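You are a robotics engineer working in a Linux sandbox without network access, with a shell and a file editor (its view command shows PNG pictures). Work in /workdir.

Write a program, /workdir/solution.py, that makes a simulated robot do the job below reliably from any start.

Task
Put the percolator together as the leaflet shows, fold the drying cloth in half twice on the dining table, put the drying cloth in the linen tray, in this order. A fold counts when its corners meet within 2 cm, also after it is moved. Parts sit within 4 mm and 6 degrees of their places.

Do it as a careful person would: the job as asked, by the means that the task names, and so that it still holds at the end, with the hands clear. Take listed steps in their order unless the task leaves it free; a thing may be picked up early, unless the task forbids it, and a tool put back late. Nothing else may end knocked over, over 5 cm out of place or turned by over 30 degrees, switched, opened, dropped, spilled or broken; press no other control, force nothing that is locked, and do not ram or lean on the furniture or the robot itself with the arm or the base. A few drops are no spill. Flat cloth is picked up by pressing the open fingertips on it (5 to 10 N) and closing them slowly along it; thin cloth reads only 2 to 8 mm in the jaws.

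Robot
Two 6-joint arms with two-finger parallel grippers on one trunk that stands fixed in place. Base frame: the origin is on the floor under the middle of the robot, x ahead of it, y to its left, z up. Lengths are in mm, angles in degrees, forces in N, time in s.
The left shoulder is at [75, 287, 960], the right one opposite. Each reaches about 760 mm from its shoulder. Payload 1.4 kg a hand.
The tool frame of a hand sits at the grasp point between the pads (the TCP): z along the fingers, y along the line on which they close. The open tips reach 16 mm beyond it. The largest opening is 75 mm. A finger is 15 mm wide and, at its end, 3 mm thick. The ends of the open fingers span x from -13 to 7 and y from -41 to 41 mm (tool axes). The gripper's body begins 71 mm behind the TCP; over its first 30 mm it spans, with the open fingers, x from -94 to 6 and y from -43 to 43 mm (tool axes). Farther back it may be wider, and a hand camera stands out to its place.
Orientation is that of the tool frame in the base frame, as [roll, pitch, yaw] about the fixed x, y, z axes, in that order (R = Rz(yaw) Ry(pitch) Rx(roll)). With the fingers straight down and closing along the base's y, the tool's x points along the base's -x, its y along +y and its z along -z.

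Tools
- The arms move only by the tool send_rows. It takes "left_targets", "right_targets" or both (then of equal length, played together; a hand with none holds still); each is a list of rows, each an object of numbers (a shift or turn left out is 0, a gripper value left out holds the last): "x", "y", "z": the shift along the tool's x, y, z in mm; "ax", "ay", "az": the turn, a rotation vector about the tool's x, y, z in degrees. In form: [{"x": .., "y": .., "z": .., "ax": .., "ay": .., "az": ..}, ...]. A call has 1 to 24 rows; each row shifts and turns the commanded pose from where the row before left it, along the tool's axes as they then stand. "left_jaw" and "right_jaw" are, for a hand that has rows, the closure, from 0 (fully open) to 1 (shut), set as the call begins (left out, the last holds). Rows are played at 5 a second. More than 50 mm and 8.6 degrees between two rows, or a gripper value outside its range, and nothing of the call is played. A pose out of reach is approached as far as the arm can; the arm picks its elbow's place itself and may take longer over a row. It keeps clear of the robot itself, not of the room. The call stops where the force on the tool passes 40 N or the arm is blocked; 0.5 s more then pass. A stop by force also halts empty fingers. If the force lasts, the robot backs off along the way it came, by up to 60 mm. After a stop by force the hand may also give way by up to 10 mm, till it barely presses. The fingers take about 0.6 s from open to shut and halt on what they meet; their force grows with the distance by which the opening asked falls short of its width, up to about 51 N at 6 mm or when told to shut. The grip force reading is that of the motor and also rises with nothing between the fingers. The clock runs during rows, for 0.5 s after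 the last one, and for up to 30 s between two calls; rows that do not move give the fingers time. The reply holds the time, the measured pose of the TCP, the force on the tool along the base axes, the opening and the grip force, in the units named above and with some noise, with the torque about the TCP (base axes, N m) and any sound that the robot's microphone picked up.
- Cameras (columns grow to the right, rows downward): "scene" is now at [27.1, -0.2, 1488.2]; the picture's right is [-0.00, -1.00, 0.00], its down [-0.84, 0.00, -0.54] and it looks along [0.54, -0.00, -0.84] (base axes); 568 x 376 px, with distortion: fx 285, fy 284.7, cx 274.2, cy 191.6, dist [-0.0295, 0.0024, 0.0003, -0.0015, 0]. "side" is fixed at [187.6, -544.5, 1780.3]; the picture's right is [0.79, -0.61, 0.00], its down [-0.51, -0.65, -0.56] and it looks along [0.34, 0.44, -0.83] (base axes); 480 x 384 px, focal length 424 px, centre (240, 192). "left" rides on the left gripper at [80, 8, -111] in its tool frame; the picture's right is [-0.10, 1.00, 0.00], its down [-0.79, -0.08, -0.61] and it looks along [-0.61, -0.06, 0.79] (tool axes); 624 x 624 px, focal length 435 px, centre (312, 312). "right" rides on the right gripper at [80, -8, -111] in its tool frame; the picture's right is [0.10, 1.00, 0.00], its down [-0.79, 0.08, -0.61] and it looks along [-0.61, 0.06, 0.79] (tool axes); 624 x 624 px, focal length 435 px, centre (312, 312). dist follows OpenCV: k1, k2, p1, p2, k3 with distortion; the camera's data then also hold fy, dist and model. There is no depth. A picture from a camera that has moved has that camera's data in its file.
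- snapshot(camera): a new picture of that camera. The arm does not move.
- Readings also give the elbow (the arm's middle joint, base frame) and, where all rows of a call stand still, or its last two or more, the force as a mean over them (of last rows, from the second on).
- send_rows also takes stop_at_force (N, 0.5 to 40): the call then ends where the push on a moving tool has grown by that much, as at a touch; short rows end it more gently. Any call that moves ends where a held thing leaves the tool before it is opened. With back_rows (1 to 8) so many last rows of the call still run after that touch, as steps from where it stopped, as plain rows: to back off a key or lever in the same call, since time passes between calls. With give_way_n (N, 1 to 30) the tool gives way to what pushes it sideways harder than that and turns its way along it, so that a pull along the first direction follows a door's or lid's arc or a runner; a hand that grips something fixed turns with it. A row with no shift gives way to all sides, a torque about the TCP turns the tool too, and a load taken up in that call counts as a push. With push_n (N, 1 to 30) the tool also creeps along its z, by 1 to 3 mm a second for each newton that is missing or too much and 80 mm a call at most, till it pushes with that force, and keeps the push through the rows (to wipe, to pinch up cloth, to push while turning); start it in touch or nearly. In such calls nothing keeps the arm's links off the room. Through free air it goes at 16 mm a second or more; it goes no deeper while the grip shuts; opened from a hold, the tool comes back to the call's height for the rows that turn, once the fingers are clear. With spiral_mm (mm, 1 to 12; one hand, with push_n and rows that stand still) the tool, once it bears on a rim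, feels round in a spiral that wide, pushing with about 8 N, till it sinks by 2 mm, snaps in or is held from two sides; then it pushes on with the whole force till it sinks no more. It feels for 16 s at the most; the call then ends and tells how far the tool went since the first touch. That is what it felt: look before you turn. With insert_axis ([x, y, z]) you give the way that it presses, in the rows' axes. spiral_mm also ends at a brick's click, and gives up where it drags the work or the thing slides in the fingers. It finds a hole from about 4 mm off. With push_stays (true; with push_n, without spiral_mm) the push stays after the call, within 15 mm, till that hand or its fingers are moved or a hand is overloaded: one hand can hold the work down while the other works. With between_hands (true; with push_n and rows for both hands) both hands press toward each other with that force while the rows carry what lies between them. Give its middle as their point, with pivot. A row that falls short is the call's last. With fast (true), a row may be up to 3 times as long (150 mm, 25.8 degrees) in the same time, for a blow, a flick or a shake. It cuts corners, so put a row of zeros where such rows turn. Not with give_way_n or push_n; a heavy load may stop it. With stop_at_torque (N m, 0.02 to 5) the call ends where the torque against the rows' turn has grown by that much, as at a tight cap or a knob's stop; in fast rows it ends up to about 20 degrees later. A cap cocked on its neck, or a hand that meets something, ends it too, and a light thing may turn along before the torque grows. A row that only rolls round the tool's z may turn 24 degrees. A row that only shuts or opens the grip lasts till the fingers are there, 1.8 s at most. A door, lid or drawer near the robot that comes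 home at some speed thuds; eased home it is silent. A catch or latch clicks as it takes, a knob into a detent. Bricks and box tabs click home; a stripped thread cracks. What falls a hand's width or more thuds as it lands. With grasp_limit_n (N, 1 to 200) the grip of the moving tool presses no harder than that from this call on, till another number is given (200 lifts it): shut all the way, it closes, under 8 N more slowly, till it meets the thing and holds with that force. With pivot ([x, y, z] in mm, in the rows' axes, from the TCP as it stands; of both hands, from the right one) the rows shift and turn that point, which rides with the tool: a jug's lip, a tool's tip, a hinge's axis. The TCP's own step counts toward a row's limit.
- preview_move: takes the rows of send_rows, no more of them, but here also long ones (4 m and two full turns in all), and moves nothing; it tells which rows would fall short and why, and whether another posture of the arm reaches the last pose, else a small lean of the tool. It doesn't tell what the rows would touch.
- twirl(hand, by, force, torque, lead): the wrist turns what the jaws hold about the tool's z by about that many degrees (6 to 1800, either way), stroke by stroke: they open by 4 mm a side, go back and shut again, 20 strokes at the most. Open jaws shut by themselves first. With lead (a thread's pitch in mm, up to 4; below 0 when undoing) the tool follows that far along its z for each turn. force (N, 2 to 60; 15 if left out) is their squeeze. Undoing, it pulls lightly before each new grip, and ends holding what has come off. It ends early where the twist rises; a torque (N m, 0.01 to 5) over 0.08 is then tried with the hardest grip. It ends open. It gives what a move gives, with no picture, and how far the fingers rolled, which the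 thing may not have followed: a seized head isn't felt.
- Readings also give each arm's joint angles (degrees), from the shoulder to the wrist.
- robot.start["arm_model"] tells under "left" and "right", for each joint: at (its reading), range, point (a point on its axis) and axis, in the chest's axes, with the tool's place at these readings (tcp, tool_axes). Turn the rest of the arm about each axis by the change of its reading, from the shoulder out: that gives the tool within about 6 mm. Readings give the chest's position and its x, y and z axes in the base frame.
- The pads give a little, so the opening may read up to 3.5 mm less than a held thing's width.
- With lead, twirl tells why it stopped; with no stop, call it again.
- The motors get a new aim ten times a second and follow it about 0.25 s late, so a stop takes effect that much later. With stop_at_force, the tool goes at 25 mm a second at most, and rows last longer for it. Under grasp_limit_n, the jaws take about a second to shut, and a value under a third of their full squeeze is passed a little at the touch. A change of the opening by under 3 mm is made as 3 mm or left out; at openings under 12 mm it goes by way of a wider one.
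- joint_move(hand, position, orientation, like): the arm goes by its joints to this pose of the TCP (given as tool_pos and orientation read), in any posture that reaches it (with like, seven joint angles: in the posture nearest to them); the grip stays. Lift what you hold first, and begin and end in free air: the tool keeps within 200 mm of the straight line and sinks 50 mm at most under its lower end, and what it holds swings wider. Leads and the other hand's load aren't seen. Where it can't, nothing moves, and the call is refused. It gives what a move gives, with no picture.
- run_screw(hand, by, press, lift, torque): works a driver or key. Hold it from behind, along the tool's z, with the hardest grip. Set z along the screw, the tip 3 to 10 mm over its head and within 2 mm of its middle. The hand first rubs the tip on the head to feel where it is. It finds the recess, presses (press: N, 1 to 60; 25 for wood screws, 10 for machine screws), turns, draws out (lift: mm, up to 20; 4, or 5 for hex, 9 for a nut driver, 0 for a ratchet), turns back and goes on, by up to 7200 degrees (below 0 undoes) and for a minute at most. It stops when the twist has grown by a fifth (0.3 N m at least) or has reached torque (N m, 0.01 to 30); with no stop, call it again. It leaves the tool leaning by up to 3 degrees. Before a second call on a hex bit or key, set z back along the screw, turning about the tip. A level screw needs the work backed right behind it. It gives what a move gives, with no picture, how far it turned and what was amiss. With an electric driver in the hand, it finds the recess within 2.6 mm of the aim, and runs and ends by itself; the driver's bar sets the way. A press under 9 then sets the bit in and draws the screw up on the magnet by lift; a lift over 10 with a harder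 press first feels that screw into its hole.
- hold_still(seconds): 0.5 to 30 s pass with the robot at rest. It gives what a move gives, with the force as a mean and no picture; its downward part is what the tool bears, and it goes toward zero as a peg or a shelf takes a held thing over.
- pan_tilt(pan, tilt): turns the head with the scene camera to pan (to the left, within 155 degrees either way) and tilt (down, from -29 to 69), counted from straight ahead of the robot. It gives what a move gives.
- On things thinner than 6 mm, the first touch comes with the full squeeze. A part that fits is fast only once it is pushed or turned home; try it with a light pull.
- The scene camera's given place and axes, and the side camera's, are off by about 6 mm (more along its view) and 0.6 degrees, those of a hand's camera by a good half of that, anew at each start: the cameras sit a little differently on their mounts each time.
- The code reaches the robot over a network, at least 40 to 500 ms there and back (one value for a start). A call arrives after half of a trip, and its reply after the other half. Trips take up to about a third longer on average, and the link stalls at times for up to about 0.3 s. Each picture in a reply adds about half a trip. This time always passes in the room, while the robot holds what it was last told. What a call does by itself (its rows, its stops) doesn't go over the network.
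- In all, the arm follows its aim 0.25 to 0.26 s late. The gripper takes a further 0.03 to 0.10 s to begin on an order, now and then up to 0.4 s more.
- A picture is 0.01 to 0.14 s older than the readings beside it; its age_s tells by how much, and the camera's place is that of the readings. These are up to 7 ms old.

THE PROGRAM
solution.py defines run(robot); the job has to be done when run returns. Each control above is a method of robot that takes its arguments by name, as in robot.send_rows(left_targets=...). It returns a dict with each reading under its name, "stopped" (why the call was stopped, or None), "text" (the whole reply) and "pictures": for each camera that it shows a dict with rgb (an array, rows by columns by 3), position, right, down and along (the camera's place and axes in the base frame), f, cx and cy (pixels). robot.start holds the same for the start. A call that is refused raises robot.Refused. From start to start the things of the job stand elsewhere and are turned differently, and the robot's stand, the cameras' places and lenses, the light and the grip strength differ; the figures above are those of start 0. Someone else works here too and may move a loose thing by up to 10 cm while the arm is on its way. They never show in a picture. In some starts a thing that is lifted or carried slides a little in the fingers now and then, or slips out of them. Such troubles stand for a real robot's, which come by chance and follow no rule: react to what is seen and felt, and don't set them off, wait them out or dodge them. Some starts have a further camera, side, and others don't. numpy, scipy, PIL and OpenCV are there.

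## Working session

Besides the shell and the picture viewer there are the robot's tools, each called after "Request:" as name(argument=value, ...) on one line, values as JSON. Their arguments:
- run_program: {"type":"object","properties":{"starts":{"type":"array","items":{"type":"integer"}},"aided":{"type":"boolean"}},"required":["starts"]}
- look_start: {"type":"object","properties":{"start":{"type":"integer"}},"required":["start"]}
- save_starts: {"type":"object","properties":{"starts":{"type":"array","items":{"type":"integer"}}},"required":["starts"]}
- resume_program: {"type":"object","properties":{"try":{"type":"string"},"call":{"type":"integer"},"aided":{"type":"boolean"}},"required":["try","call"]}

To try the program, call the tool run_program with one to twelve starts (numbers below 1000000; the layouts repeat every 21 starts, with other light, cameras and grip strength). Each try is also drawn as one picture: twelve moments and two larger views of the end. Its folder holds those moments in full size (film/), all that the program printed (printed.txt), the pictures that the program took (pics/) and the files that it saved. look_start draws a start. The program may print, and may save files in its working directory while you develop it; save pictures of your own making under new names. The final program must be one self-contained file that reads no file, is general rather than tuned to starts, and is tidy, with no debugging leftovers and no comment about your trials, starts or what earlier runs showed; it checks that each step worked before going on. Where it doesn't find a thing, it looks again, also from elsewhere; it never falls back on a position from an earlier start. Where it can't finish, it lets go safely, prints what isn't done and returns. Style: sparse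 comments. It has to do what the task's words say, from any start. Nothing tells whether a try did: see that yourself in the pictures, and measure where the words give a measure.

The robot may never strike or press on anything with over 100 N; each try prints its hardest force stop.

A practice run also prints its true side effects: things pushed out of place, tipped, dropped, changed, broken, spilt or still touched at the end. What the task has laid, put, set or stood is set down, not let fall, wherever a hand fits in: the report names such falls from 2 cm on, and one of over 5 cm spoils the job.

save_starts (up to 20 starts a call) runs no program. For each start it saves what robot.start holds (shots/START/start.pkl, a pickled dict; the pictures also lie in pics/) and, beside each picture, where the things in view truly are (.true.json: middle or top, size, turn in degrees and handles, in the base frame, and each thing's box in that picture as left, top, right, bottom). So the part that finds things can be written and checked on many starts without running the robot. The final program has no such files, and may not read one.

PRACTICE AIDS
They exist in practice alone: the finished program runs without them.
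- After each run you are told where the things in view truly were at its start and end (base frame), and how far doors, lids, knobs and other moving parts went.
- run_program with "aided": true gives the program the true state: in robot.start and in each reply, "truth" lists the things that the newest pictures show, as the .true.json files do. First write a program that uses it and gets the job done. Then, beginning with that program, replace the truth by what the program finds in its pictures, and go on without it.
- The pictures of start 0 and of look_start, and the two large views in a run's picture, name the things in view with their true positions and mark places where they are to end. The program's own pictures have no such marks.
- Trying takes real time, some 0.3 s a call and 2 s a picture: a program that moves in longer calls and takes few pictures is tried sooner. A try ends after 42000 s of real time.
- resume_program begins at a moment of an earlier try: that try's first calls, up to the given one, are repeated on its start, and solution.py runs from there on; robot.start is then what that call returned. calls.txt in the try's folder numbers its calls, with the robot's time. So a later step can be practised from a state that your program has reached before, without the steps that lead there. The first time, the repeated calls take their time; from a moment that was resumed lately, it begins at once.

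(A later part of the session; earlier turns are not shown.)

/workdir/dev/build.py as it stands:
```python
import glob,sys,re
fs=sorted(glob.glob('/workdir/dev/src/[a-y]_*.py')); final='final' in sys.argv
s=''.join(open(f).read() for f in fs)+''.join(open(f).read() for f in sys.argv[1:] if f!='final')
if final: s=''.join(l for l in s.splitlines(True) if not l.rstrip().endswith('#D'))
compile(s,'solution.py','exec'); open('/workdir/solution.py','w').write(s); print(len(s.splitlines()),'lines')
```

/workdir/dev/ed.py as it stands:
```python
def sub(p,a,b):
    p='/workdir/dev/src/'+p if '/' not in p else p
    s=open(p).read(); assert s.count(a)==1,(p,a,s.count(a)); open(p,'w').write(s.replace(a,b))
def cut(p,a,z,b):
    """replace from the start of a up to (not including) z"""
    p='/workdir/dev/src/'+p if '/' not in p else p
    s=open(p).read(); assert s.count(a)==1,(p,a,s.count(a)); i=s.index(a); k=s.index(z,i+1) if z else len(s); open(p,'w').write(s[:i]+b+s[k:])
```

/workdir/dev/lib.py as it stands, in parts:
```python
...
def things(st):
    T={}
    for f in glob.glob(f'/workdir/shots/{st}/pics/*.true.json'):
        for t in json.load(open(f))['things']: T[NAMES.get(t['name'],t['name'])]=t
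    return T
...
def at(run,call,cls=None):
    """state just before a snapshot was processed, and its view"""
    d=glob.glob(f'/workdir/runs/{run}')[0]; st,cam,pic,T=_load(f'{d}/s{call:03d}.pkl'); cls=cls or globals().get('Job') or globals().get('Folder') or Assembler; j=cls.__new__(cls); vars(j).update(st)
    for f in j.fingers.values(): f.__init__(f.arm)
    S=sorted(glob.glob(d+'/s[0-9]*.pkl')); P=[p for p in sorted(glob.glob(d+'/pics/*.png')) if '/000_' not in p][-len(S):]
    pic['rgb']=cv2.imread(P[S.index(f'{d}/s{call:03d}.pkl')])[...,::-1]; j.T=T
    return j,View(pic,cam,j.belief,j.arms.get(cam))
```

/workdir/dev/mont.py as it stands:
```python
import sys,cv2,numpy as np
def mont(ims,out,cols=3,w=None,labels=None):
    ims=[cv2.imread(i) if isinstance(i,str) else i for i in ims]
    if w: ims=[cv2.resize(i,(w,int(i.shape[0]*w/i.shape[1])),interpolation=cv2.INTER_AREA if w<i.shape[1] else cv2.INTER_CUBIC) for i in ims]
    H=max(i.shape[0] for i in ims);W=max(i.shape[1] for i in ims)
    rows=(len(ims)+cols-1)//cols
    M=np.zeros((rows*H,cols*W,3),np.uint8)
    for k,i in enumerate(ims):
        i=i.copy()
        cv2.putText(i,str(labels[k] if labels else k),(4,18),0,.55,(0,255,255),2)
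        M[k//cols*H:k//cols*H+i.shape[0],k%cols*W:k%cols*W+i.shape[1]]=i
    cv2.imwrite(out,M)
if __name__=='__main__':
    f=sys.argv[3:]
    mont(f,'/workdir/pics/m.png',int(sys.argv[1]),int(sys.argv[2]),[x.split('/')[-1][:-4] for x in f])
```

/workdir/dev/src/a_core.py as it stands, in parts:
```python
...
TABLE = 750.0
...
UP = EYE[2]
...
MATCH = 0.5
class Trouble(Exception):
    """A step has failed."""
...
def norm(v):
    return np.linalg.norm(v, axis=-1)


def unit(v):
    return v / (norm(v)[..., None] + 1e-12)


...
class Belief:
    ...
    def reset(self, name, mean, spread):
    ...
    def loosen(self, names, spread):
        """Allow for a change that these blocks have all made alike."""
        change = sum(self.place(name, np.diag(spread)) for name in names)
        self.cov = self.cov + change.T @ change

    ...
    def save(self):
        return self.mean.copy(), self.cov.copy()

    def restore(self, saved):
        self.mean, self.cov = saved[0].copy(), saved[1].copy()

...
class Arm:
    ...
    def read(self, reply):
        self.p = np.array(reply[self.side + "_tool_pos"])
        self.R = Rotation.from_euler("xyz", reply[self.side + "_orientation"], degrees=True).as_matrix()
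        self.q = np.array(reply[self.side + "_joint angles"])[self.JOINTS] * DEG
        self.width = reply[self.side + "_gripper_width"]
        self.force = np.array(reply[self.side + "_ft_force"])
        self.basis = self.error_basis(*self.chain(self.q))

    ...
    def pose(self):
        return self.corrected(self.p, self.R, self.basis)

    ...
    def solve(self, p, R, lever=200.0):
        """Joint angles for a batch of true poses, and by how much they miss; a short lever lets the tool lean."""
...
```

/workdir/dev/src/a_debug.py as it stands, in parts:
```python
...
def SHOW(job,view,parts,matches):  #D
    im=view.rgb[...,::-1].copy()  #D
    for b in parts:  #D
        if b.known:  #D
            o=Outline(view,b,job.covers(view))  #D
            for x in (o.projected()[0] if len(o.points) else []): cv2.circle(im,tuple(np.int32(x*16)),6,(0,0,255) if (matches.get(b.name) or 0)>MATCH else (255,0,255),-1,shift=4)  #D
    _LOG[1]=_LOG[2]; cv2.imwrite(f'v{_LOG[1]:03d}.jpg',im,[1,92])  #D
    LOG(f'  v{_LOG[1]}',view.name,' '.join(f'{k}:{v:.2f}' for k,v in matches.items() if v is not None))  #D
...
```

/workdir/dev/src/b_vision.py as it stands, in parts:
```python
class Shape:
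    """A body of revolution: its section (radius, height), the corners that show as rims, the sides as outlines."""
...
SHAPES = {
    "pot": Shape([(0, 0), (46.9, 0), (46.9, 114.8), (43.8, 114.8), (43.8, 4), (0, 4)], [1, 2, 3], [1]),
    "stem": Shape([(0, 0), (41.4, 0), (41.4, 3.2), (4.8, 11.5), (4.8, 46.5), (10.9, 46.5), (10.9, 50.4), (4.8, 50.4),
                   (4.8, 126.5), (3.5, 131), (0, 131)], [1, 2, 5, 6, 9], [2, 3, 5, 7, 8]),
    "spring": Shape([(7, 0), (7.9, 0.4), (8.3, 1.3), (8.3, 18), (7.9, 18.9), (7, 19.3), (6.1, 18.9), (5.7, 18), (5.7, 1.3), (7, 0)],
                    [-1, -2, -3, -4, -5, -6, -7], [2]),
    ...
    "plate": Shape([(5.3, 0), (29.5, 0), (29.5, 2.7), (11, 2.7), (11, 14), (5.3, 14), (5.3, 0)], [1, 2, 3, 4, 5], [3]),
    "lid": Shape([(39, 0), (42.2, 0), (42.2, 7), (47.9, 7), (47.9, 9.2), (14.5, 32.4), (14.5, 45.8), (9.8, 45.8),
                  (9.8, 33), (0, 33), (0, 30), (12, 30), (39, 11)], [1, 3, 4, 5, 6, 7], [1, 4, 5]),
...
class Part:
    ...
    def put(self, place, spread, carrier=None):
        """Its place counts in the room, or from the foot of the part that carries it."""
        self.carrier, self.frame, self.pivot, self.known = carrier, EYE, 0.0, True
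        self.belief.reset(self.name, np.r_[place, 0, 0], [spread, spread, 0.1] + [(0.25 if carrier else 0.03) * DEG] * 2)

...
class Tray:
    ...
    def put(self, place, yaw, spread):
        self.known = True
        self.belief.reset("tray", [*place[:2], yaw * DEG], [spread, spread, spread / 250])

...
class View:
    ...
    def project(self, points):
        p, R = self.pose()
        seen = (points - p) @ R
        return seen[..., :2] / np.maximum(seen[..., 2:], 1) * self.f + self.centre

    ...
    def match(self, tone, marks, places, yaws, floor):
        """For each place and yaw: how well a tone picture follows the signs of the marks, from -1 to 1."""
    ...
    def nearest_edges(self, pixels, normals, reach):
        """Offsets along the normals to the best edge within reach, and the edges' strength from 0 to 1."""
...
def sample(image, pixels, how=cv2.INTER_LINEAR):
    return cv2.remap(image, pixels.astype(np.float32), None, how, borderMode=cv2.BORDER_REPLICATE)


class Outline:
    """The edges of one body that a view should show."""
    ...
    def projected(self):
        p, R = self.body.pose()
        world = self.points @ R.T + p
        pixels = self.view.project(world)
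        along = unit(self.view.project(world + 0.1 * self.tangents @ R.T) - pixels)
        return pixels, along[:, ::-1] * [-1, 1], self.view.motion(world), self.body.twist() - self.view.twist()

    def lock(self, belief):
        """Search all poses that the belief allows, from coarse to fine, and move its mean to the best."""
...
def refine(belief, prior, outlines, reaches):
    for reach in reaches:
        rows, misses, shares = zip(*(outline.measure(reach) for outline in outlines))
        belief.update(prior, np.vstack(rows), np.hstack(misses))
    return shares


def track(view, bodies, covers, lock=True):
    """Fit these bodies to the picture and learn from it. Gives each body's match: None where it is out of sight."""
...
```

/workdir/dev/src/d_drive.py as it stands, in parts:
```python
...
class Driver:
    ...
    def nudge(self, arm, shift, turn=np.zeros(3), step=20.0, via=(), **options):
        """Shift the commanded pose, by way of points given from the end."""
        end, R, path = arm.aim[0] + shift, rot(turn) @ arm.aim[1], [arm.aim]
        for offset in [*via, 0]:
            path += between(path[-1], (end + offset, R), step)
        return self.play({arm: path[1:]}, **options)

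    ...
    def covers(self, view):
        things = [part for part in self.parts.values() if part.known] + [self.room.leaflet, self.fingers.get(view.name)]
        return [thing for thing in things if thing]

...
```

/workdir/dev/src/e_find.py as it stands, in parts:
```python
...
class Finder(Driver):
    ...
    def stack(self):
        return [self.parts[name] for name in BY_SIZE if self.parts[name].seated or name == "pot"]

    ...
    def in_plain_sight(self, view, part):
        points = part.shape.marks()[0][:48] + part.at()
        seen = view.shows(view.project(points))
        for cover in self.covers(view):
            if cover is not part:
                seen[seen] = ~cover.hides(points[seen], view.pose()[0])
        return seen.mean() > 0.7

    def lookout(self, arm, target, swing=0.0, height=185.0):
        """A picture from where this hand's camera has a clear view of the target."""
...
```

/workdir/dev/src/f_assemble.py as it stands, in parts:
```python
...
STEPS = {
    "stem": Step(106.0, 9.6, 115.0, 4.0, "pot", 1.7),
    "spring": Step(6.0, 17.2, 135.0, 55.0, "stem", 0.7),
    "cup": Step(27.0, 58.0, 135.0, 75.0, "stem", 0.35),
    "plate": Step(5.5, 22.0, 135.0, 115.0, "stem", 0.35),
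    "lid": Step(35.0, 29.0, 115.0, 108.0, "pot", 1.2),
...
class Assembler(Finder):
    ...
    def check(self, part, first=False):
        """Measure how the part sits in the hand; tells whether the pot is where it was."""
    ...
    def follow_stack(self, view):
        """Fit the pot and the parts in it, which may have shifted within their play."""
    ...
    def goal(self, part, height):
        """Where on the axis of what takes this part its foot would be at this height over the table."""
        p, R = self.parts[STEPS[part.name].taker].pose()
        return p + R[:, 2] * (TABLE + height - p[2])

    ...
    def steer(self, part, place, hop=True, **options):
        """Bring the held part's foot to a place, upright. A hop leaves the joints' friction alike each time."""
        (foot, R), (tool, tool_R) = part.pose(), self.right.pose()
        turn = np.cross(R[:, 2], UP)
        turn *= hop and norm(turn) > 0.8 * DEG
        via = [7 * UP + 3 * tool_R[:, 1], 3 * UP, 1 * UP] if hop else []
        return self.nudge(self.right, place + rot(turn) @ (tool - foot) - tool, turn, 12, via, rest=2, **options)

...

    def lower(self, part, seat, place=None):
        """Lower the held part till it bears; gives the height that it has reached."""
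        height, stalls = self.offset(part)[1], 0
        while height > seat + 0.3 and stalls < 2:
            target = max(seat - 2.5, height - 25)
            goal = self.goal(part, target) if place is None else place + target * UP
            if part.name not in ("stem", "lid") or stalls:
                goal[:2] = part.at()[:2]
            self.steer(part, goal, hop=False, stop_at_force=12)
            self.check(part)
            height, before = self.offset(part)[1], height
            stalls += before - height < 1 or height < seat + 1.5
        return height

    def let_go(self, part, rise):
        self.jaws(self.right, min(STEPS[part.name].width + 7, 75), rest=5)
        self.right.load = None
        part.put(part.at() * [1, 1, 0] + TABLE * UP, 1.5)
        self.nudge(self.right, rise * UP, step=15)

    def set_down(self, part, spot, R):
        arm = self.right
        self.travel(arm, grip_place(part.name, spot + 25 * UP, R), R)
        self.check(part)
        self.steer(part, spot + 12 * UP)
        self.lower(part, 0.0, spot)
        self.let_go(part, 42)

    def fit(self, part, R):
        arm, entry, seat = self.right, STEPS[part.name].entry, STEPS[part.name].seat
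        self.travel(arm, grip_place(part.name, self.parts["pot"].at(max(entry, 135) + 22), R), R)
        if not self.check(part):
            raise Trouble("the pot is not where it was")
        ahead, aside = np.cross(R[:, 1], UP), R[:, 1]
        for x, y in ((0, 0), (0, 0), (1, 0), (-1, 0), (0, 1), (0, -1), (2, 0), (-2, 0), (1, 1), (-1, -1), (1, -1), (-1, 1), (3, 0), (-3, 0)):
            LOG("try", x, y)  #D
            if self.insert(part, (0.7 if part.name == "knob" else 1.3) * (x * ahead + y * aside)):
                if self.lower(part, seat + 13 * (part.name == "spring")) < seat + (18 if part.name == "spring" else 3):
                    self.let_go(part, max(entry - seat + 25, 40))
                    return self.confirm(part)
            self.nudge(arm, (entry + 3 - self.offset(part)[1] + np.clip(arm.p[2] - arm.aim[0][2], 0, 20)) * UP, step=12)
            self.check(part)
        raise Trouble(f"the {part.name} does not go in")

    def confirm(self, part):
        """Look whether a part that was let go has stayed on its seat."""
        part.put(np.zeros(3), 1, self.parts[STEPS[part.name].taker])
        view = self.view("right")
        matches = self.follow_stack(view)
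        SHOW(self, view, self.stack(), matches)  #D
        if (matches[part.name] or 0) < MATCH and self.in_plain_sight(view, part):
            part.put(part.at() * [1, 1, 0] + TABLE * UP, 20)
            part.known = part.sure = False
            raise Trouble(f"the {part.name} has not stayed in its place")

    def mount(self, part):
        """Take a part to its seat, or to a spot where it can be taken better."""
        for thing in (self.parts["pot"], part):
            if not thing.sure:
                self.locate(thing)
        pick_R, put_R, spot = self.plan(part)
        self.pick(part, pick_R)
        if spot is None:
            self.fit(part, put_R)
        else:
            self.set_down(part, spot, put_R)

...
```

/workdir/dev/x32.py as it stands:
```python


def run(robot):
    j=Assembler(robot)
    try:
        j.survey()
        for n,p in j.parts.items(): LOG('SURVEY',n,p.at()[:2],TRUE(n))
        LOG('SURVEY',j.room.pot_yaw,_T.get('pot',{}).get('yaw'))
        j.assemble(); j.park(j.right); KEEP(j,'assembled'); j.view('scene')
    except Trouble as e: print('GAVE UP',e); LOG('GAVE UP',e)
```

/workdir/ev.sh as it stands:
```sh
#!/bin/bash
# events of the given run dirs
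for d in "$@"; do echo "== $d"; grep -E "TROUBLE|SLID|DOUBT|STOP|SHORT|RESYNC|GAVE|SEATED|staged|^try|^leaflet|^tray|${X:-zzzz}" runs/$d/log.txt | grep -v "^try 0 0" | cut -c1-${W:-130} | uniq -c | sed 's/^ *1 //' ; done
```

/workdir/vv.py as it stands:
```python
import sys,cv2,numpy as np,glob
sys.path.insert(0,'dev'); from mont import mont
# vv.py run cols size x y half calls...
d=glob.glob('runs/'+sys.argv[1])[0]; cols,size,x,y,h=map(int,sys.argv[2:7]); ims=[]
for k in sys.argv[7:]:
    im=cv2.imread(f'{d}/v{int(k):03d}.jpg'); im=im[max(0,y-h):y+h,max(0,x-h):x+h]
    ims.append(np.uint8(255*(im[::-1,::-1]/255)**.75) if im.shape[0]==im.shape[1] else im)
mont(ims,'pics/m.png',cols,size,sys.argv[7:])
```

```bash
cd /workdir; sed -i 's/|^leaflet|^tray//' ev.sh; ./ev.sh $(ls runs | grep ^091)
```

```text
== 091_start11
DOUBT stem 0.05
SEATED stem [0.16 0.09 3.98] [2.0, 1.0, 4.0] tilt 0
SEATED spring [-0.68  1.3  54.98] [1.0, 2.0, 55.0] tilt 0
SEATED cup [-0.08  0.95 75.04] [1.0, 1.0, 75.0] tilt 0
SEATED plate [ -0.51   0.34 115.02] [1.0, 1.0, 115.0] tilt 0
SEATED lid [  0.78   0.15 108.02] [1.0, 1.0, 108.0] tilt 0
SLID [ 2.28 -0.17 -0.35 -0.   -0.01] [ 2.6  -0.17 -0.24 -0.    0.03]
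SLID [ 2.6  -0.17 -0.24 -0.    0.03] [ 2.72 -0.36 -0.37  0.01  0.03]
SLID [ 2.72 -0.36 -0.37  0.01  0.03] [ 2.63 -0.26 -0.32  0.01  0.03]
SLID [ 2.63 -0.26 -0.32  0.01  0.03] [ 2.72 -0.29 -0.44  0.01  0.03]
SLID [ 2.72 -0.29 -0.44  0.01  0.03] [ 2.88 -0.19 -0.54  0.    0.03]
SLID [ 2.88 -0.19 -0.54  0.    0.03] [ 2.39 -0.4   0.18  0.01  0.08]
TROUBLE the knob has not stayed in its place
      6 TROUBLE the knob was not found
GAVE UP the knob is not in its place
== 091_start12
DOUBT lid 0.3
SEATED stem [-0.77 -1.26  3.99] [1.0, -1.0, 4.0] tilt 0
DOUBT spring 0.38
TROUBLE the spring is not where it was
SHORT right hand out of reach, approached as far as the arm can: row 5 (row 5: the arm can't take that pose from this posture; sho
RESYNC [ 1.28 -0.7   6.93] [ 0.14 -0.69  0.27]
DOUBT lid 0.31
try 1 0
SLID [ 9.46 -0.03  1.41  0.01 -0.03] [12.62 -1.1   2.45  0.07 -0.01]
SEATED spring [-0.16 -2.02 54.96] [2.0, -2.0, 55.0] tilt 0
SEATED cup [ 1.96 -1.43 75.05] [4.0, -1.0, 75.0] tilt 0
DOUBT knob 0.49
DOUBT knob 0.4
SLID [ 3.41 -0.17 -0.45  0.   -0.01] [ 4.04 -0.08 -1.03 -0.   -0.01]
SEATED plate [  1.56  -2.45 115.02] [3.0, -2.0, 115.0] tilt 0
RESYNC [-2.24  0.38 -6.81] [-0.19  0.57 -0.31]
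DOUBT lid 0.16
DOUBT lid 0.38
SLID [7.47 0.   0.   0.   0.  ] [ 8.33 -0.08  0.91  0.   -0.  ]
RESYNC [4.18 2.13 7.33] [ 0.17 -1.27  0.29]
SLID [ 8.33 -0.08  0.91  0.   -0.  ] [ 8.27 -0.08  0.6  -0.   -0.01]
SLID [ 8.27 -0.08  0.6  -0.   -0.01] [ 8.64 -0.09  0.44 -0.   -0.02]
SEATED lid [ -0.38  -0.27 108.  ] [1.0, 0.0, 108.0] tilt 0
RESYNC [-7.   -3.41 -3.81] [-0.45  1.52  0.22]
SEATED knob [  0.72  -0.26 145.42] [2.0, 0.0, 145.0] tilt 0
== 091_start14
SEATED stem [ 0.15 -0.13  3.99] [1.0, 0.0, 4.0] tilt 0
DOUBT spring 0.25
TROUBLE the spring is not where it was
DOUBT spring 0.48
SEATED spring [-0.66 -2.18 54.98] [1.0, -3.0, 55.0] tilt 0
SEATED cup [-0.19 -2.42 75.06] [1.0, -3.0, 75.0] tilt 0
SEATED plate [ -0.36  -2.58 115.05] [1.0, -3.0, 115.0] tilt 0
SLID [5.39 0.   0.   0.   0.  ] [ 6.49 -0.27  0.32  0.01 -0.01]
SLID [ 6.49 -0.27  0.32  0.01 -0.01] [ 6.24 -0.21  0.46  0.   -0.01]
SLID [ 6.24 -0.21  0.46  0.   -0.01] [ 5.68 -0.24  0.66  0.   -0.01]
SLID [ 5.68 -0.24  0.66  0.   -0.01] [ 6.42 -0.2   0.38  0.   -0.01]
SLID [ 6.42 -0.2   0.38  0.   -0.01] [ 6.4  -0.19  0.4   0.   -0.01]
SLID [ 6.4  -0.19  0.4   0.   -0.01] [ 6.41 -0.23  0.39  0.01 -0.01]
SLID [ 6.41 -0.23  0.39  0.01 -0.01] [ 6.45 -0.2   0.33  0.01 -0.01]
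SEATED lid [  0.31   0.19 108.05] [1.0, -1.0, 108.0] tilt 0
SLID [3.37 0.   0.   0.   0.  ] [ 3.42 -0.23 -0.07  0.   -0.01]
SLID [ 3.42 -0.23 -0.07  0.   -0.01] [ 3.91 -0.24 -0.55  0.    0.01]
SLID [ 3.91 -0.24 -0.55  0.    0.01] [ 3.71 -0.13 -0.33 -0.01  0.01]
SLID [ 3.71 -0.13 -0.33 -0.01  0.01] [ 3.88 -0.12 -0.51 -0.01  0.01]
SLID [ 3.88 -0.12 -0.51 -0.01  0.01] [ 3.78 -0.3  -0.36  0.01  0.01]
SLID [ 3.78 -0.3  -0.36  0.01  0.01] [ 3.85 -0.22 -0.36 -0.    0.04]
TROUBLE the knob has not stayed in its place
      6 TROUBLE the knob was not found
GAVE UP the knob is not in its place
== 091_start5
SEATED stem [ 0.4  -0.04  4.  ] [2.0, 0.0, 4.0] tilt 0
SEATED spring [ 2.62  1.06 54.98] [3.0, 1.0, 55.0] tilt 0
SEATED cup [ 2.9  -0.73 75.04] [4.0, -1.0, 75.0] tilt 0
SLID [ 3.18 -0.11 -0.22 -0.    0.  ] [ 2.89 -0.21  0.34  0.   -0.  ]
SEATED plate [  3.03  -0.44 115.09] [4.0, -1.0, 115.0] tilt 0
SLID [ 7.76 -0.34  1.64  0.01 -0.  ] [ 8.83 -0.02  0.99 -0.    0.03]
SLID [ 8.83 -0.02  0.99 -0.    0.03] [ 8.63  0.01  1.01 -0.    0.02]
SLID [ 8.63  0.01  1.01 -0.    0.02] [8.72 0.21 0.77 0.   0.06]
SLID [8.72 0.21 0.77 0.   0.06] [ 8.38 -0.22  2.18  0.    0.06]
SLID [ 8.38 -0.22  2.18  0.    0.06] [ 9.69 -0.    1.38  0.    0.08]
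SEATED lid [ -0.09   0.05 107.99] [0.0, 0.0, 108.0] tilt 0
RESYNC [-4.33 -0.82 -8.29] [-0.53  0.61 -0.2 ]
RESYNC [ 4.15 -2.78  6.35] [ 0.73 -0.72  0.17]
SLID [10.99 -0.09  1.66  0.01  0.01] [12.15 -0.07  1.14  0.01  0.03]
SLID [12.15 -0.07  1.14  0.01  0.03] [11.89  0.01  1.3   0.    0.05]
SLID [11.89  0.01  1.3   0.    0.05] [12.73 -0.12  0.92  0.05  0.05]
SLID [12.73 -0.12  0.92  0.05  0.05] [12.64 -0.05  0.95  0.02  0.04]
SLID [12.64 -0.05  0.95  0.02  0.04] [12.44 -0.18  1.19  0.01  0.07]
SLID [12.44 -0.18  1.19  0.01  0.07] [12.82  0.    0.85  0.02  0.05]
SLID [12.82  0.    0.85  0.02  0.05] [11.61  0.55 -4.74  0.02  0.11]
try 1 0
SLID [11.61  0.55 -4.74  0.02  0.11] [13.15 -0.08  0.62  0.01  0.02]
SLID [13.15 -0.08  0.62  0.01  0.02] [12.6   0.36  0.86  0.    0.04]
SLID [12.6   0.36  0.86  0.    0.04] [12.48  0.13  1.09  0.    0.06]
SLID [12.48  0.13  1.09  0.    0.06] [12.46  0.    1.18  0.    0.08]
SLID [12.46  0.    1.18  0.    0.08] [12.34  0.07  0.93  0.05  0.04]
SLID [12.34  0.07  0.93  0.05  0.04] [13.73  1.51  1.01 -0.03  0.11]
SEATED knob [ -1.85  -0.69 145.38] [0.0, -1.0, 145.0] tilt 0
== 091_start7
SLID [ 6.31 -0.15  0.5   0.    0.  ] [ 5.6  -0.4   0.64  0.01  0.02]
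SLID [ 5.6  -0.4   0.64  0.01  0.02] [ 4.94 -0.52  1.05  0.01  0.01]
SEATED stem [ 2.3  -0.12  4.01] [3.0, 0.0, 4.0] tilt 0
SLID [ 5.78  0.21  0.11  0.01 -0.07] [ 7.54  0.08 -0.04 -0.    0.01]
SLID [ 7.54  0.08 -0.04 -0.    0.01] [ 6.68  2.29  0.12 -0.11 -0.02]
SEATED spring [ 1.88  0.23 55.  ] [2.0, 1.0, 55.0] tilt 0
SEATED cup [ 2.21  0.76 75.02] [3.0, 1.0, 75.0] tilt 0
SLID [ 2.71 -0.18 -0.07  0.    0.06] [ 2.79 -0.19 -0.06  0.    0.05]
SEATED plate [  2.72   0.68 115.1 ] [4.0, 1.0, 115.0] tilt 0
STOP stopped in row 4 (right hand): the held thing left the tool; the commanded pose is now the measured one
TROUBLE the right arm was stopped on its way: stopped in row 4 (right hand): the held thing left the tool; the commanded pose is n
DOUBT lid 0.31
SLID [6.93 0.   0.   0.   0.  ] [ 7.95 -0.05  0.16  0.   -0.  ]
SLID [ 7.95 -0.05  0.16  0.   -0.  ] [ 7.13 -0.08  0.46  0.   -0.  ]
SLID [ 7.13 -0.08  0.46  0.   -0.  ] [ 7.84 -0.06  0.21  0.    0.  ]
SLID [ 7.84 -0.06  0.21  0.    0.  ] [ 7.89 -0.03  0.16  0.   -0.  ]
SLID [ 7.89 -0.03  0.16  0.   -0.  ] [ 7.91 -0.03  0.19  0.    0.02]
SEATED lid [  1.69  -0.6  108.03] [2.0, 0.0, 108.0] tilt 0
SLID [ 2.95 -0.35 -0.64  0.   -0.07] [ 3.01 -0.53 -0.69  0.03 -0.06]
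SLID [ 3.01 -0.53 -0.69  0.03 -0.06] [ 1.7  -0.75  0.49  0.03 -0.07]
try 1 0
try -1 0
SHORT right hand out of reach, approached as far as the arm can: row 2 (row 2: joint 4 at its end (1 is at the shoulder); short by
SEATED knob [  1.24  -0.55 145.4 ] [2.0, 0.0, 145.0] tilt 0
== 091_start8
DOUBT spring 0.38
DOUBT spring 0.21
DOUBT spring 0.16
SEATED stem [1.79 0.15 3.99] [3.0, 0.0, 4.0] tilt 0
try 1 0
try -1 0
try 0 1
try 0 -1
try 2 0
SLID [ 5.79 -0.37 -0.16  0.03 -0.12] [ 3.23 -0.2   4.84  0.03 -0.07]
SEATED spring [ 2.5  -1.29 54.99] [5.0, -1.0, 55.0] tilt 0
SEATED cup [ 2.95 -1.87 75.07] [4.0, -2.0, 75.0] tilt 0
SEATED plate [  2.99  -1.21 115.05] [4.0, -1.0, 115.0] tilt 0
STOP stopped in row 4 (right hand): the held thing left the tool; the commanded pose is now the measured one
TROUBLE the lid slipped out
SHORT right hand out of reach, approached as far as the arm can: row 6 (row 6: the arm is stretched; short by 8.0 mm and 0.0 degre
SLID [10.02 -0.3   1.85 -0.   -0.  ] [10.68 -0.14  1.12 -0.01  0.04]
SLID [10.68 -0.14  1.12 -0.01  0.04] [10.29 -0.13  1.82 -0.01  0.  ]
SEATED lid [ -0.14   0.   107.98] [2.0, 0.0, 108.0] tilt 0
STOP stopped in row 4 (right hand): the held thing left the tool; the commanded pose is now the measured one
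TROUBLE the knob slipped out
SLID [1.84 0.   0.   0.   0.  ] [ 1.95 -0.52  0.1   0.01  0.  ]
TROUBLE the knob has not stayed in its place
      5 TROUBLE the knob was not found
GAVE UP the knob is not in its place
```

```bash
cd /workdir; for s in 14 5 11; do grep -E "^  v[0-9]+ |KEEP (lid|knob)" runs/091_start$s/log.txt | sed -n '/KEEP lid/,$p' | head -24 | cut -c1-100 | awk '{printf "%s | ",$0}' | sed 's/ right//g; s/  */ /g'; echo; echo; done
```

```text
KEEP lid call 163 | v166 lid:0.66 | v168 lid:0.63 | v170 lid:0.61 | v177 lid:0.54 | v179 pot:0.87 cup:0.92 plate:0.80 lid:0.59 | v181 pot:0.74 cup:0.94 lid:0.60 | v183 pot:0.83 cup:0.78 lid:0.51 | v185 pot:0.77 lid:0.55 | v187 pot:0.86 cup:0.81 lid:0.59 | v189 pot:0.72 lid:0.56 | v191 pot:0.65 lid:0.61 | v194 lid:0.82 | KEEP knob call 194 | v197 pot:0.88 knob:0.75 | v199 pot:0.93 knob:0.59 | v201 pot:0.96 knob:0.60 | v204 pot:0.95 knob:0.42 | v206 pot:0.90 lid:0.74 knob:0.54 | v208 pot:0.70 lid:0.61 knob:0.55 | v210 pot:0.78 lid:0.68 knob:0.56 | v212 pot:0.81 lid:0.63 knob:0.55 | v214 pot:0.76 lid:0.64 knob:0.57 | v216 pot:0.67 lid:0.62 knob:0.57 | 

KEEP lid call 155 | v158 lid:0.66 | v160 lid:0.63 | v162 lid:0.55 | v166 lid:0.65 | v168 pot:0.51 cup:0.89 plate:0.81 lid:0.57 | v170 pot:0.87 cup:0.82 plate:0.69 lid:0.48 | v172 pot:0.84 lid:0.47 | v174 pot:0.92 lid:0.47 | v176 pot:0.87 lid:0.54 | v178 pot:0.88 lid:0.49 | v180 pot:0.82 lid:0.47 | v182 pot:0.54 lid:0.54 | v184 pot:0.46 lid:0.57 | v186 pot:0.50 lid:0.57 | v189 lid:0.79 | KEEP knob call 189 | v192 knob:0.82 | v194 knob:0.70 | v196 knob:0.68 | v203 knob:0.64 | v205 pot:0.55 lid:0.74 knob:0.43 | v207 pot:0.64 lid:0.73 knob:0.57 | v209 pot:0.60 lid:0.72 knob:0.61 | 

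KEEP lid call 154 | v157 lid:0.79 | v159 lid:0.68 | v161 lid:0.65 | v165 lid:0.70 | v167 pot:0.90 cup:0.88 plate:0.75 lid:0.84 | v169 pot:0.84 cup:0.84 lid:0.74 | v171 pot:0.73 lid:0.78 | v173 pot:0.53 lid:0.62 | v176 pot:0.81 lid:0.77 | KEEP knob call 176 | v179 pot:0.22 knob:0.76 | v181 pot:0.86 knob:0.70 | v183 pot:0.64 knob:0.71 | v189 pot:0.18 knob:0.61 | v191 pot:0.86 lid:0.84 knob:0.58 | v193 pot:0.82 lid:0.64 knob:0.53 | v195 pot:0.83 lid:0.62 knob:0.60 | v197 pot:0.78 lid:0.65 knob:0.59 | v199 pot:0.84 lid:0.67 knob:0.59 | v201 pot:0.61 lid:0.70 knob:0.70 | v203 pot:0.66 lid:0.60 knob:0.77 | v205 pot:0.79 lid:0.71 knob:0.76 | v208 pot:0.86 lid:0.72 knob:0.30 | 
```

```bash
cd /workdir/dev; cat > p9.py <<'E'
exec(open('/workdir/dev/lib.py').read())
ims=[]
for run,k,n in (('091_start14',170,'lid'),('091_start5',172,'lid'),('091_start14',183,'lid'),('091_start14',201,'knob'),('091_start14',204,'knob'),('091_start5',205,'knob')):
    j,v=at(run,k); p=j.parts[n]
    if p.carrier: j.belief.reset(n,p.hold,[.5,.7,.8,.02,.03])
    print(track(v,[p],j.covers(v)))
    c=v.project(p.at(p.shape.height/2)); h=int(p.shape.radius*1.35*v.f/norm(p.at()-v.pose()[0])); z=440/(2*h)
    im=np.uint8(255*(cv2.warpAffine(v.rgb[...,::-1],np.float32([[z,0,220-z*c[0]],[0,z,220-z*c[1]]]),(440,440),flags=cv2.INTER_CUBIC)/255)**.7)
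    o=Outline(v,p,j.covers(v)); px,nr,_,_=o.projected(); off,st=v.nearest_edges(px,nr,2)
    for x,a,b in zip(px,off,st): cv2.circle(im,tuple(np.int32(((x-c)*z+220)*16)),14,(0,255,0) if abs(a)<.9 and b>.2 else (0,0,255) if b>.2 else (255,0,255),-1,shift=4)
    ims.append(im[::-1,::-1])
mont(ims,'/workdir/pics/m.png',3)
E
python3 p9.py
```

```text
{'lid': 0.6137603}
{'lid': 0.5029997}
{'lid': 0.5162471}
{'knob': 0.5964912}
{'knob': 0.57956165}
{'knob': 0.5077507}
```

View /workdir/pics/m.png

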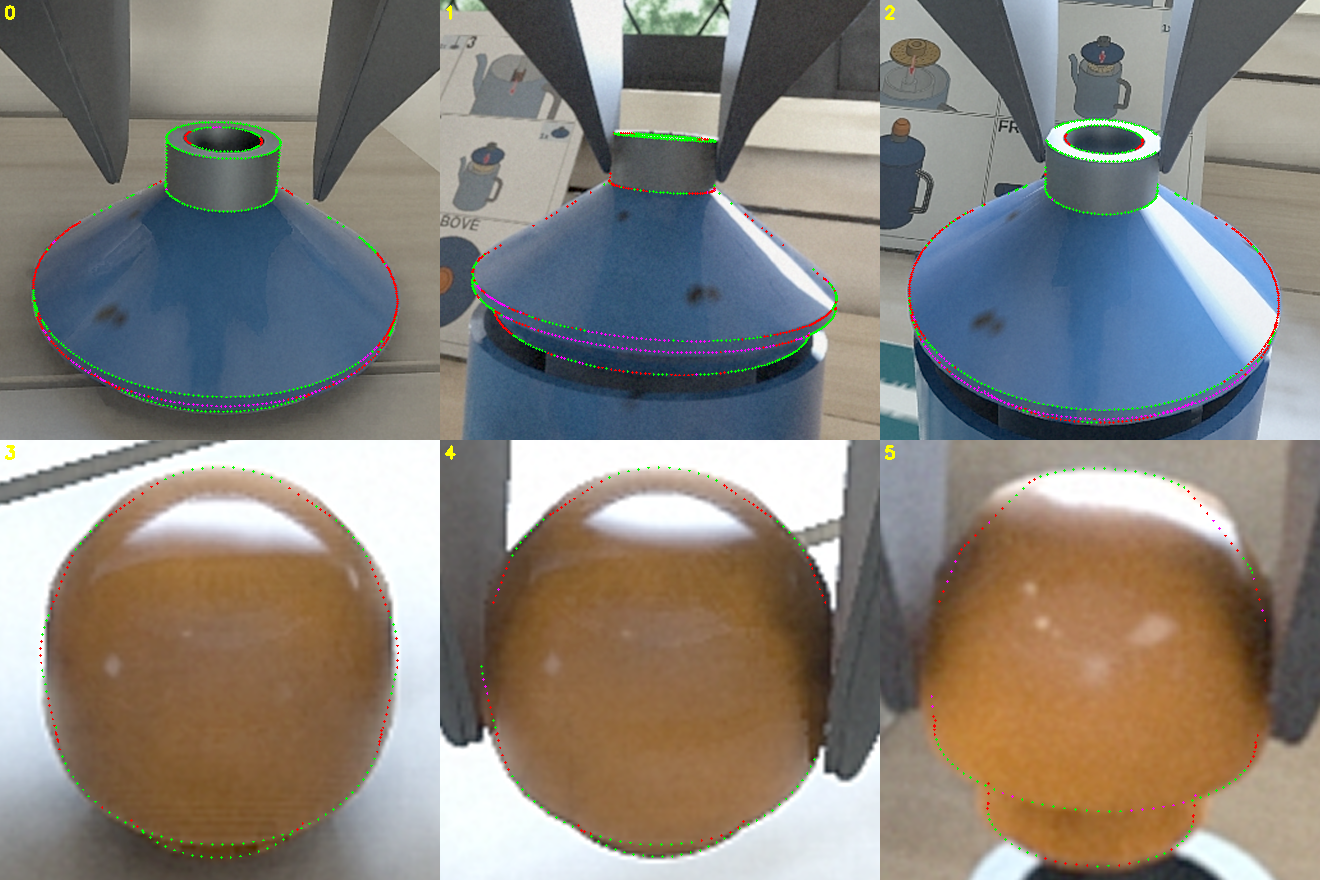

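```bash
cd /workdir/dev; cat > p10.py <<'E'
exec(open('/workdir/dev/lib.py').read())
import re,random
def load(names,per=70):
    D={n:[] for n in names}
    for d in sorted(glob.glob('/workdir/runs/09[1-9]_*')):
        for l in open(d+'/log.txt'):
            m=re.match(r'  v(\d+) right (.*)',l)
            if m:
                for n,x in re.findall(r'(\w+):([\d.]+)',m[2]):
                    if n in D and float(x)>.4: D[n].append((d.split('/')[-1],int(m[1])))
    random.seed(1)
    return {n:random.sample(v,min(per,len(v))) for n,v in D.items()}
def prep(run,k,n):
    j,v=at(run,k); p=j.parts[n]
    if not p.known: return
    others=[q for q in j.parts.values() if q.known and q is not p and not isinstance(q.carrier,Arm) and q.name not in('knob','spring')]
    if isinstance(p.carrier,Arm): j.belief.reset(n,j.belief[n],[1.5,1,1.5,.015,.03])
    elif p.carrier: j.belief.reset(n,j.belief[n],[1.5,1.5,.4,.005,.005])
    else: j.belief.loosen([n],[2,2,0,0,0])
    if n!='pot': j.belief.loosen(['pot'],[.5,.5,0,0,0])
    track(v,others,j.covers(v)); v.maps={}
    if norm(p.at()-v.pose()[0])>290: return
    return j,v,j.belief.save()
def fit(n,sh,S,iters=5,sig=.6,fixed=()):
    sec0=sh.section.copy(); closed=np.allclose(sec0[0],sec0[-1])
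    for it in range(iters):
        K=len(sh.section); H=np.eye(2*K)/sig**2; g=(sec0-sh.section).ravel()/sig**2; ms=[]
        for j,v,sv in S:
            p=j.parts[n]; p.shape=sh; j.belief.restore(sv); o=Outline(v,p,j.covers(v))
            if len(o.points)<40: continue
            if it==0: o.lock(j.belief); v.maps={}; v.start=j.belief.mean.copy()
            j.belief.mean=getattr(v,'start',j.belief.mean).copy(); o=Outline(v,p,j.covers(v))
            if len(o.points)<40: continue
            m=refine(j.belief,sv,[o],(3,2,2))[0]; ms.append(m); v.start=j.belief.mean.copy()
            px,nr,mo,tw=o.projected(); reach=3 if it<2 else 2; off,st=v.nearest_edges(px,nr,reach); w=st/np.sqrt(1+(off/(.3*reach))**2); w*=np.sqrt(min(1,60/(w@w+1e-9)))/.35
            mv=np.einsum('nk,nkt->nt',nr,mo)*w[:,None]; A=mv@tw; r=off*w+A@(j.belief.mean-sv[0]); R=p.pose()[1]
            rz=np.c_[norm(o.points[:,:2]),o.points[:,2]]; a=sh.section[:-1]; d=np.diff(sh.section,axis=0); t=np.clip(((rz[:,None]-a)*d).sum(2)/(d*d).sum(1),0,1); k=norm(a+t[...,None]*d-rz[:,None]).argmin(1); i=np.arange(len(k)); t=t[i,k]
            dr=(mv[:,:3]*(unit(o.points*[1,1,0])@R.T)).sum(1); dz=mv[:,:3]@R[:,2]; B=np.zeros((len(k),K,2))
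            for kk,ww in((k,1-t),(k+1,t)): B[i,kk,0]+=ww*dr; B[i,kk,1]+=ww*dz
            B=B.reshape(len(k),-1); Si=np.linalg.inv(A@sv[1]@A.T+np.eye(len(k))+np.outer(dr,dr)*.01); H+=B.T@Si@B; g+=B.T@Si@r
        for f in fixed: H[f,f]+=1e6
        sec=sh.section+np.linalg.solve(H,g).reshape(-1,2); sec[sec0[:,0]==0,0]=0; sec[sec0[:,1]==0,1]=0
        print(n,len(ms),np.mean(ms).round(3),np.percentile(ms,10).round(2),end=' | '); sh=Shape(sec,sh.rims,sh.sides)
    print('\n',[tuple(x) for x in sh.section.round(2).tolist()],'\n sd',np.sqrt(np.diag(np.linalg.inv(H))).round(2))
    return sh
if __name__=='__main__':
    D=load(['knob','lid'],60)
    S=[s for s in(prep(*a,'knob') for a in D['knob']) if s]
    fit('knob',Shape([(0,0),(8.8,0),(9.4,1),(9.4,8),(14.2,8),(14.7,13),(14.5,18),(13.2,23),(11,27),(8.5,30),(0,30)],[-1,-2,-4,-5,-6,-7,-8,-9],[1,2,4,5,6,7,8]),S,6,1.0,[3])
    S=[s for s in(prep(*a,'lid') for a in D['lid']) if s]
    fit('lid',SHAPES['lid'],S,5,.6,[3])
E
time python3 p10.py; python3 -c "
exec(open('/workdir/dev/lib.py').read())
print({k:t.get('size') for k,t in things(3).items()})"
```

```text
knob 51 0.714 0.58 | knob 51 0.863 0.68 | knob 51 0.916 0.82 | knob 51 0.92 0.86 | knob 51 0.927 0.86 | knob 51 0.924 0.86 | 
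 [(0.0, 0.0), (8.94, 0.0), (9.77, 1.05), (9.71, 8.0), (14.16, 8.48), (14.77, 11.45), (14.04, 21.28), (13.71, 22.25), (9.93, 28.07), (9.49, 28.51), (0.0, 30.0)] 
 sd [1.   1.   0.08 0.   0.03 0.09 0.21 1.   0.03 0.07 0.02 0.11 0.03 0.12 0.04 0.09 0.06 0.09 0.06 0.08 1.   1.  ]
lid 42 0.702 0.54 | lid 42 0.801 0.63 | lid 42 0.836 0.75 | lid 42 0.837 0.75 | lid 42 0.836 0.76 | 
 [(39.0, 0.0), (42.23, 0.0), (42.2, 7.0), (47.48, 6.33), (47.99, 9.83), (14.37, 32.55), (14.59, 45.94), (10.04, 45.88), (9.8, 33.0), (0.0, 33.0), (0.0, 30.0), (12.0, 30.0), (39.0, 11.0)] 
 sd [0.6  0.6  0.06 0.   0.6  0.6  0.04 0.04 0.03 0.04 0.02 0.04 0.02 0.04 0.02 0.04 0.6  0.6  0.6  0.6  0.6  0.6  0.6  0.6  0.6  0.6 ]
{'pot': [178.0, 94.0, 115.0], 'stem': [83.0, 83.0, 131.0], 'spring': [18.0, 18.0, 20.0], 'cup': [58.0, 58.0, 40.0], 'plate': [59.0, 59.0, 14.0], 'lid': [96.0, 96.0, 46.0], 'knob': [30.0, 30.0, 30.0], 'drying cloth': None, 'dining table': [900.0, 520.0], 'linen tray': [194.0, 254.0]}
real	0m46.669s
user	1m13.633s
sys	0m0.742s
```

```bash
cd /workdir/dev; python3 - <<'E'
from ed import *
cut('b_vision.py','    "lid": Shape(','}\n','''    "lid": Shape([(39, 0), (42.23, 0), (42.2, 6.5), (47.5, 6.35), (48, 9.83), (14.4, 32.55), (14.6, 45.9), (10.04, 45.9),
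                  (10, 33), (0, 33), (0, 30), (12, 30), (39, 11)], [1, -3, 4, 5, 6, 7], [1, 4, 5]),
    "knob": Shape([(0, 0), (8.9, 0), (9.75, 1.05), (9.72, 8.3), (14.15, 8.45), (14.77, 11.4), (13.95, 21.9), (9.65, 28.4), (0, 29.5)],
                  [-1, -2, -4, -5, -6, -7], [1, 2, 4, 5, 6]),
''')
E
cat > p11.py <<'E'
from p10 import *
D=load(list(SHAPES),70)
for n in sys.argv[1:]:
    S=[s for s in(prep(*a,n) for a in D[n]) if s]; fit(n,SHAPES[n],S,4,.4,[3])
E
export OMP_NUM_THREADS=1 OPENBLAS_NUM_THREADS=1; (python3 p11.py knob lid spring pot > /tmp/a.txt & python3 p11.py stem cup plate > /tmp/b.txt; wait); grep -v "^ sd" /tmp/a.txt /tmp/b.txt -h
```

```text
knob 56 0.904 0.76 | knob 56 0.923 0.85 | knob 56 0.922 0.84 | knob 56 0.923 0.85 | 
 [(0.0, 0.0), (9.11, 0.0), (9.91, 1.14), (9.92, 8.3), (14.22, 8.49), (14.82, 11.57), (13.97, 21.81), (9.79, 28.26), (0.0, 29.5)] 
lid 50 0.835 0.72 | lid 50 0.836 0.73 | lid 50 0.838 0.73 | lid 50 0.847 0.72 | 
 [(39.0, 0.0), (42.19, 0.0), (42.2, 6.5), (47.03, 6.01), (47.98, 9.85), (14.36, 32.53), (14.55, 45.97), (10.11, 45.99), (10.0, 33.0), (0.0, 33.0), (0.0, 30.0), (12.0, 30.0), (39.0, 11.0)] 
spring 60 0.771 0.61 | spring 60 0.806 0.66 | spring 59 0.834 0.73 | spring 59 0.839 0.74 | 
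 [(7.0, 0.0), (8.39, 0.4), (8.46, 0.93), (8.44, 17.4), (7.91, 18.4), (6.87, 19.09), (6.4, 18.62), (5.99, 17.6), (5.7, 1.3), (7.0, 0.0)] 
pot 34 0.807 0.55 | pot 34 0.858 0.75 | pot 34 0.862 0.77 | pot 34 0.859 0.76 | 
 [(0.0, 0.0), (47.17, 0.0), (47.15, 114.83), (44.0, 114.78), (43.8, 4.0), (0.0, 4.0)] 
stem 47 0.803 0.7 | stem 47 0.844 0.76 | stem 47 0.854 0.78 | stem 47 0.857 0.79 | 
 [(0.0, 0.0), (41.24, 0.0), (41.68, 2.64), (4.85, 11.5), (4.88, 46.5), (10.67, 45.86), (11.03, 50.33), (4.94, 50.4), (5.08, 127.34), (3.56, 130.65), (0.0, 131.0)] 
cup 59 0.904 0.81 | cup 59 0.906 0.82 | cup 59 0.902 0.84 | cup 59 0.904 0.84 | 
 [(5.3, 0.0), (29.09, 0.0), (29.13, 40.1), (26.04, 39.99), (25.95, 3.0), (8.7, 3.0), (8.72, 38.08), (5.43, 38.04), (5.3, 0.0)] 
plate 59 0.854 0.74 | plate 57 0.892 0.84 | plate 57 0.892 0.84 | plate 57 0.892 0.84 | 
 [(5.3, 0.0), (29.37, 0.0), (29.49, 3.17), (10.96, 3.11), (11.04, 14.06), (5.36, 14.1), (5.3, 0.0)] 
```

```bash
cd /workdir/dev; python3 - <<'E'
from ed import *
cut('b_vision.py','    "pot": Shape(','}\n','''    "pot": Shape([(0, 0), (47.1, 0), (47.1, 114.8), (44, 114.8), (44, 4), (0, 4)], [1, 2, 3], [1]),
    "stem": Shape([(0, 0), (41.3, 0), (41.6, 2.8), (4.9, 11.5), (4.9, 46), (10.8, 46), (11, 50.3), (4.95, 50.4), (5.05, 127.3),
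                   (3.55, 130.7), (0, 130.7)], [1, 2, 5, 6, 9], [2, 3, 5, 7, 8]),
    "spring": Shape([(7, 0), (8.3, 0.4), (8.45, 1), (8.45, 17.4), (7.9, 18.4), (6.9, 19.1), (6.35, 18.6), (6, 17.6), (5.7, 1.3),
                     (7, 0)], [-1, -2, -3, -4, -5, -6, -7], [2]),
    "cup": Shape([(5.4, 0), (29.1, 0), (29.1, 40), (26, 40), (26, 3), (8.7, 3), (8.7, 38), (5.4, 38), (5.4, 0)], [1, 2, 3, 6, 7], [1]),
    "plate": Shape([(5.35, 0), (29.4, 0), (29.5, 3.15), (11, 3.1), (11, 14.05), (5.35, 14.05), (5.35, 0)], [1, 2, 3, 4, 5], [3]),
    "lid": Shape([(39, 0), (42.2, 0), (42.2, 6.5), (47.2, 6.1), (48, 9.85), (14.37, 32.55), (14.55, 45.95), (10.1, 45.95),
                  (10, 33), (0, 33), (0, 30), (12, 30), (39, 11)], [1, -3, 4, 5, 6, 7], [1, 4, 5]),
    "knob": Shape([(0, 0), (9, 0), (9.85, 1.1), (9.85, 8.3), (14.2, 8.5), (14.8, 11.5), (13.97, 21.8), (9.75, 28.3), (0, 29.5)],
                  [-1, -2, -4, -5, -6, -7], [1, 2, 4, 5, 6]),
''')
f='f_assemble.py'
sub(f,'''            goal = self.goal(part, target) if place is None else place + target * UP
            if part.name not in ("stem", "lid") or stalls:
                goal[:2] = part.at()[:2]
            self.steer(part, goal, hop=False, stop_at_force=12)
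''','''            centred = part.name in ("stem", "cup", "lid") and seat > 0 and height < 118 and not stalls
            place = self.parts["pot"].at() if centred else part.at()
            self.steer(part, np.r_[place[:2], TABLE + target], hop=False, stop_at_force=12)
''')
sub(f,'def lower(self, part, seat, place=None):','def lower(self, part, seat):')
sub(f,'self.lower(part, 0.0, spot)','self.lower(part, 0.0)')
sub(f,'''    def let_go(''','''    def centre(self, cup):
        """By its tube, the cup draws the stem to the middle of the pot."""
        self.lower(cup, STEPS["cup"].seat + 11)
        for _ in range(4):
            shift = (self.parts["pot"].at() - cup.at()) * [1, 1, 0]
            if norm(shift) > 1.2:
                self.nudge(self.right, shift, rest=2)
                self.check(cup)

    def let_go(''')
sub(f,'''                if self.lower(part, seat + 13''','''                if part.name == "cup":
                    self.centre(part)
                if self.lower(part, seat + 13''')
cut(f,'        part.put(np.zeros(3), 1, self.parts','    def mount(','''        part.put(np.zeros(3), 1, self.parts[STEPS[part.name].taker])
        for swing in (None, 30, -30):
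            view = self.view("right") if swing is None else self.lookout(self.right, part.at(), swing, 130)
            matches = self.follow_stack(view)
            SHOW(self, view, self.stack(), matches)  #D
            if (matches[part.name] or 0) > MATCH or not self.in_plain_sight(view, part):
                return
        part.put(part.at() * [1, 1, 0] + TABLE * UP, 20)
        part.known = part.sure = False
        raise Trouble(f"the {part.name} has not stayed in its place")

''')
E
cd ..; python3 dev/build.py dev/x32.py; grep -B4 -A12 "^STOP" runs/091_start7/log.txt | cut -c1-140 | head -40
```

```text
1426 lines
   t 252.9 r [ 666.9 -341.8  813.4] [ -5.6   2.5 -11.7] [ 0.5 -0.6 -1.2] 28.3
  v157 right lid:0.68
   off [ 165.51 -103.98] 13.79 tilt [2.   0.04] F -1.2 hand [ 7.65 -0.1   0.32] [-0.28  0.37]
route 4 0 0.5 [12.82 20.  ]
STOP stopped in row 4 (right hand): the held thing left the tool; the commanded pose is now the measured one
   t 256.5 r [ 636.4 -302.4  918.2] [0. 0. 0.] [0.8 0.  0.4] 0.0
TROUBLE the right arm was stopped on its way: stopped in row 4 (right hand): the held thing left the tool; the commanded pose is now the mea
   t 257.9 r [ 636.5 -301.4  930.1] [0.  1.  0.1] [-3.4 -0.6 -0.8] 0.0
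KEEP lid call 159
route 0 0 42.1 [20. 20.]
   t 259.7 r [ 556.5 -302.6  934.6] [ 3.6 -0.4 -0.5] [0.9 1.1 0.1] 0.0
  v161 right pot:0.96 lid:0.31
DOUBT lid 0.31
    candidate lid [ 662. -356.] 0.8 0.89
found lid right [ 666.86 -353.85  750.  ]
plan 35.0 0.0 6.25
   t 263.0 r [ 553.4 -302.5  933.9] [ 0.4 -0.5 -1. ] [ 0.2 -0.8  0. ] 48.8
```

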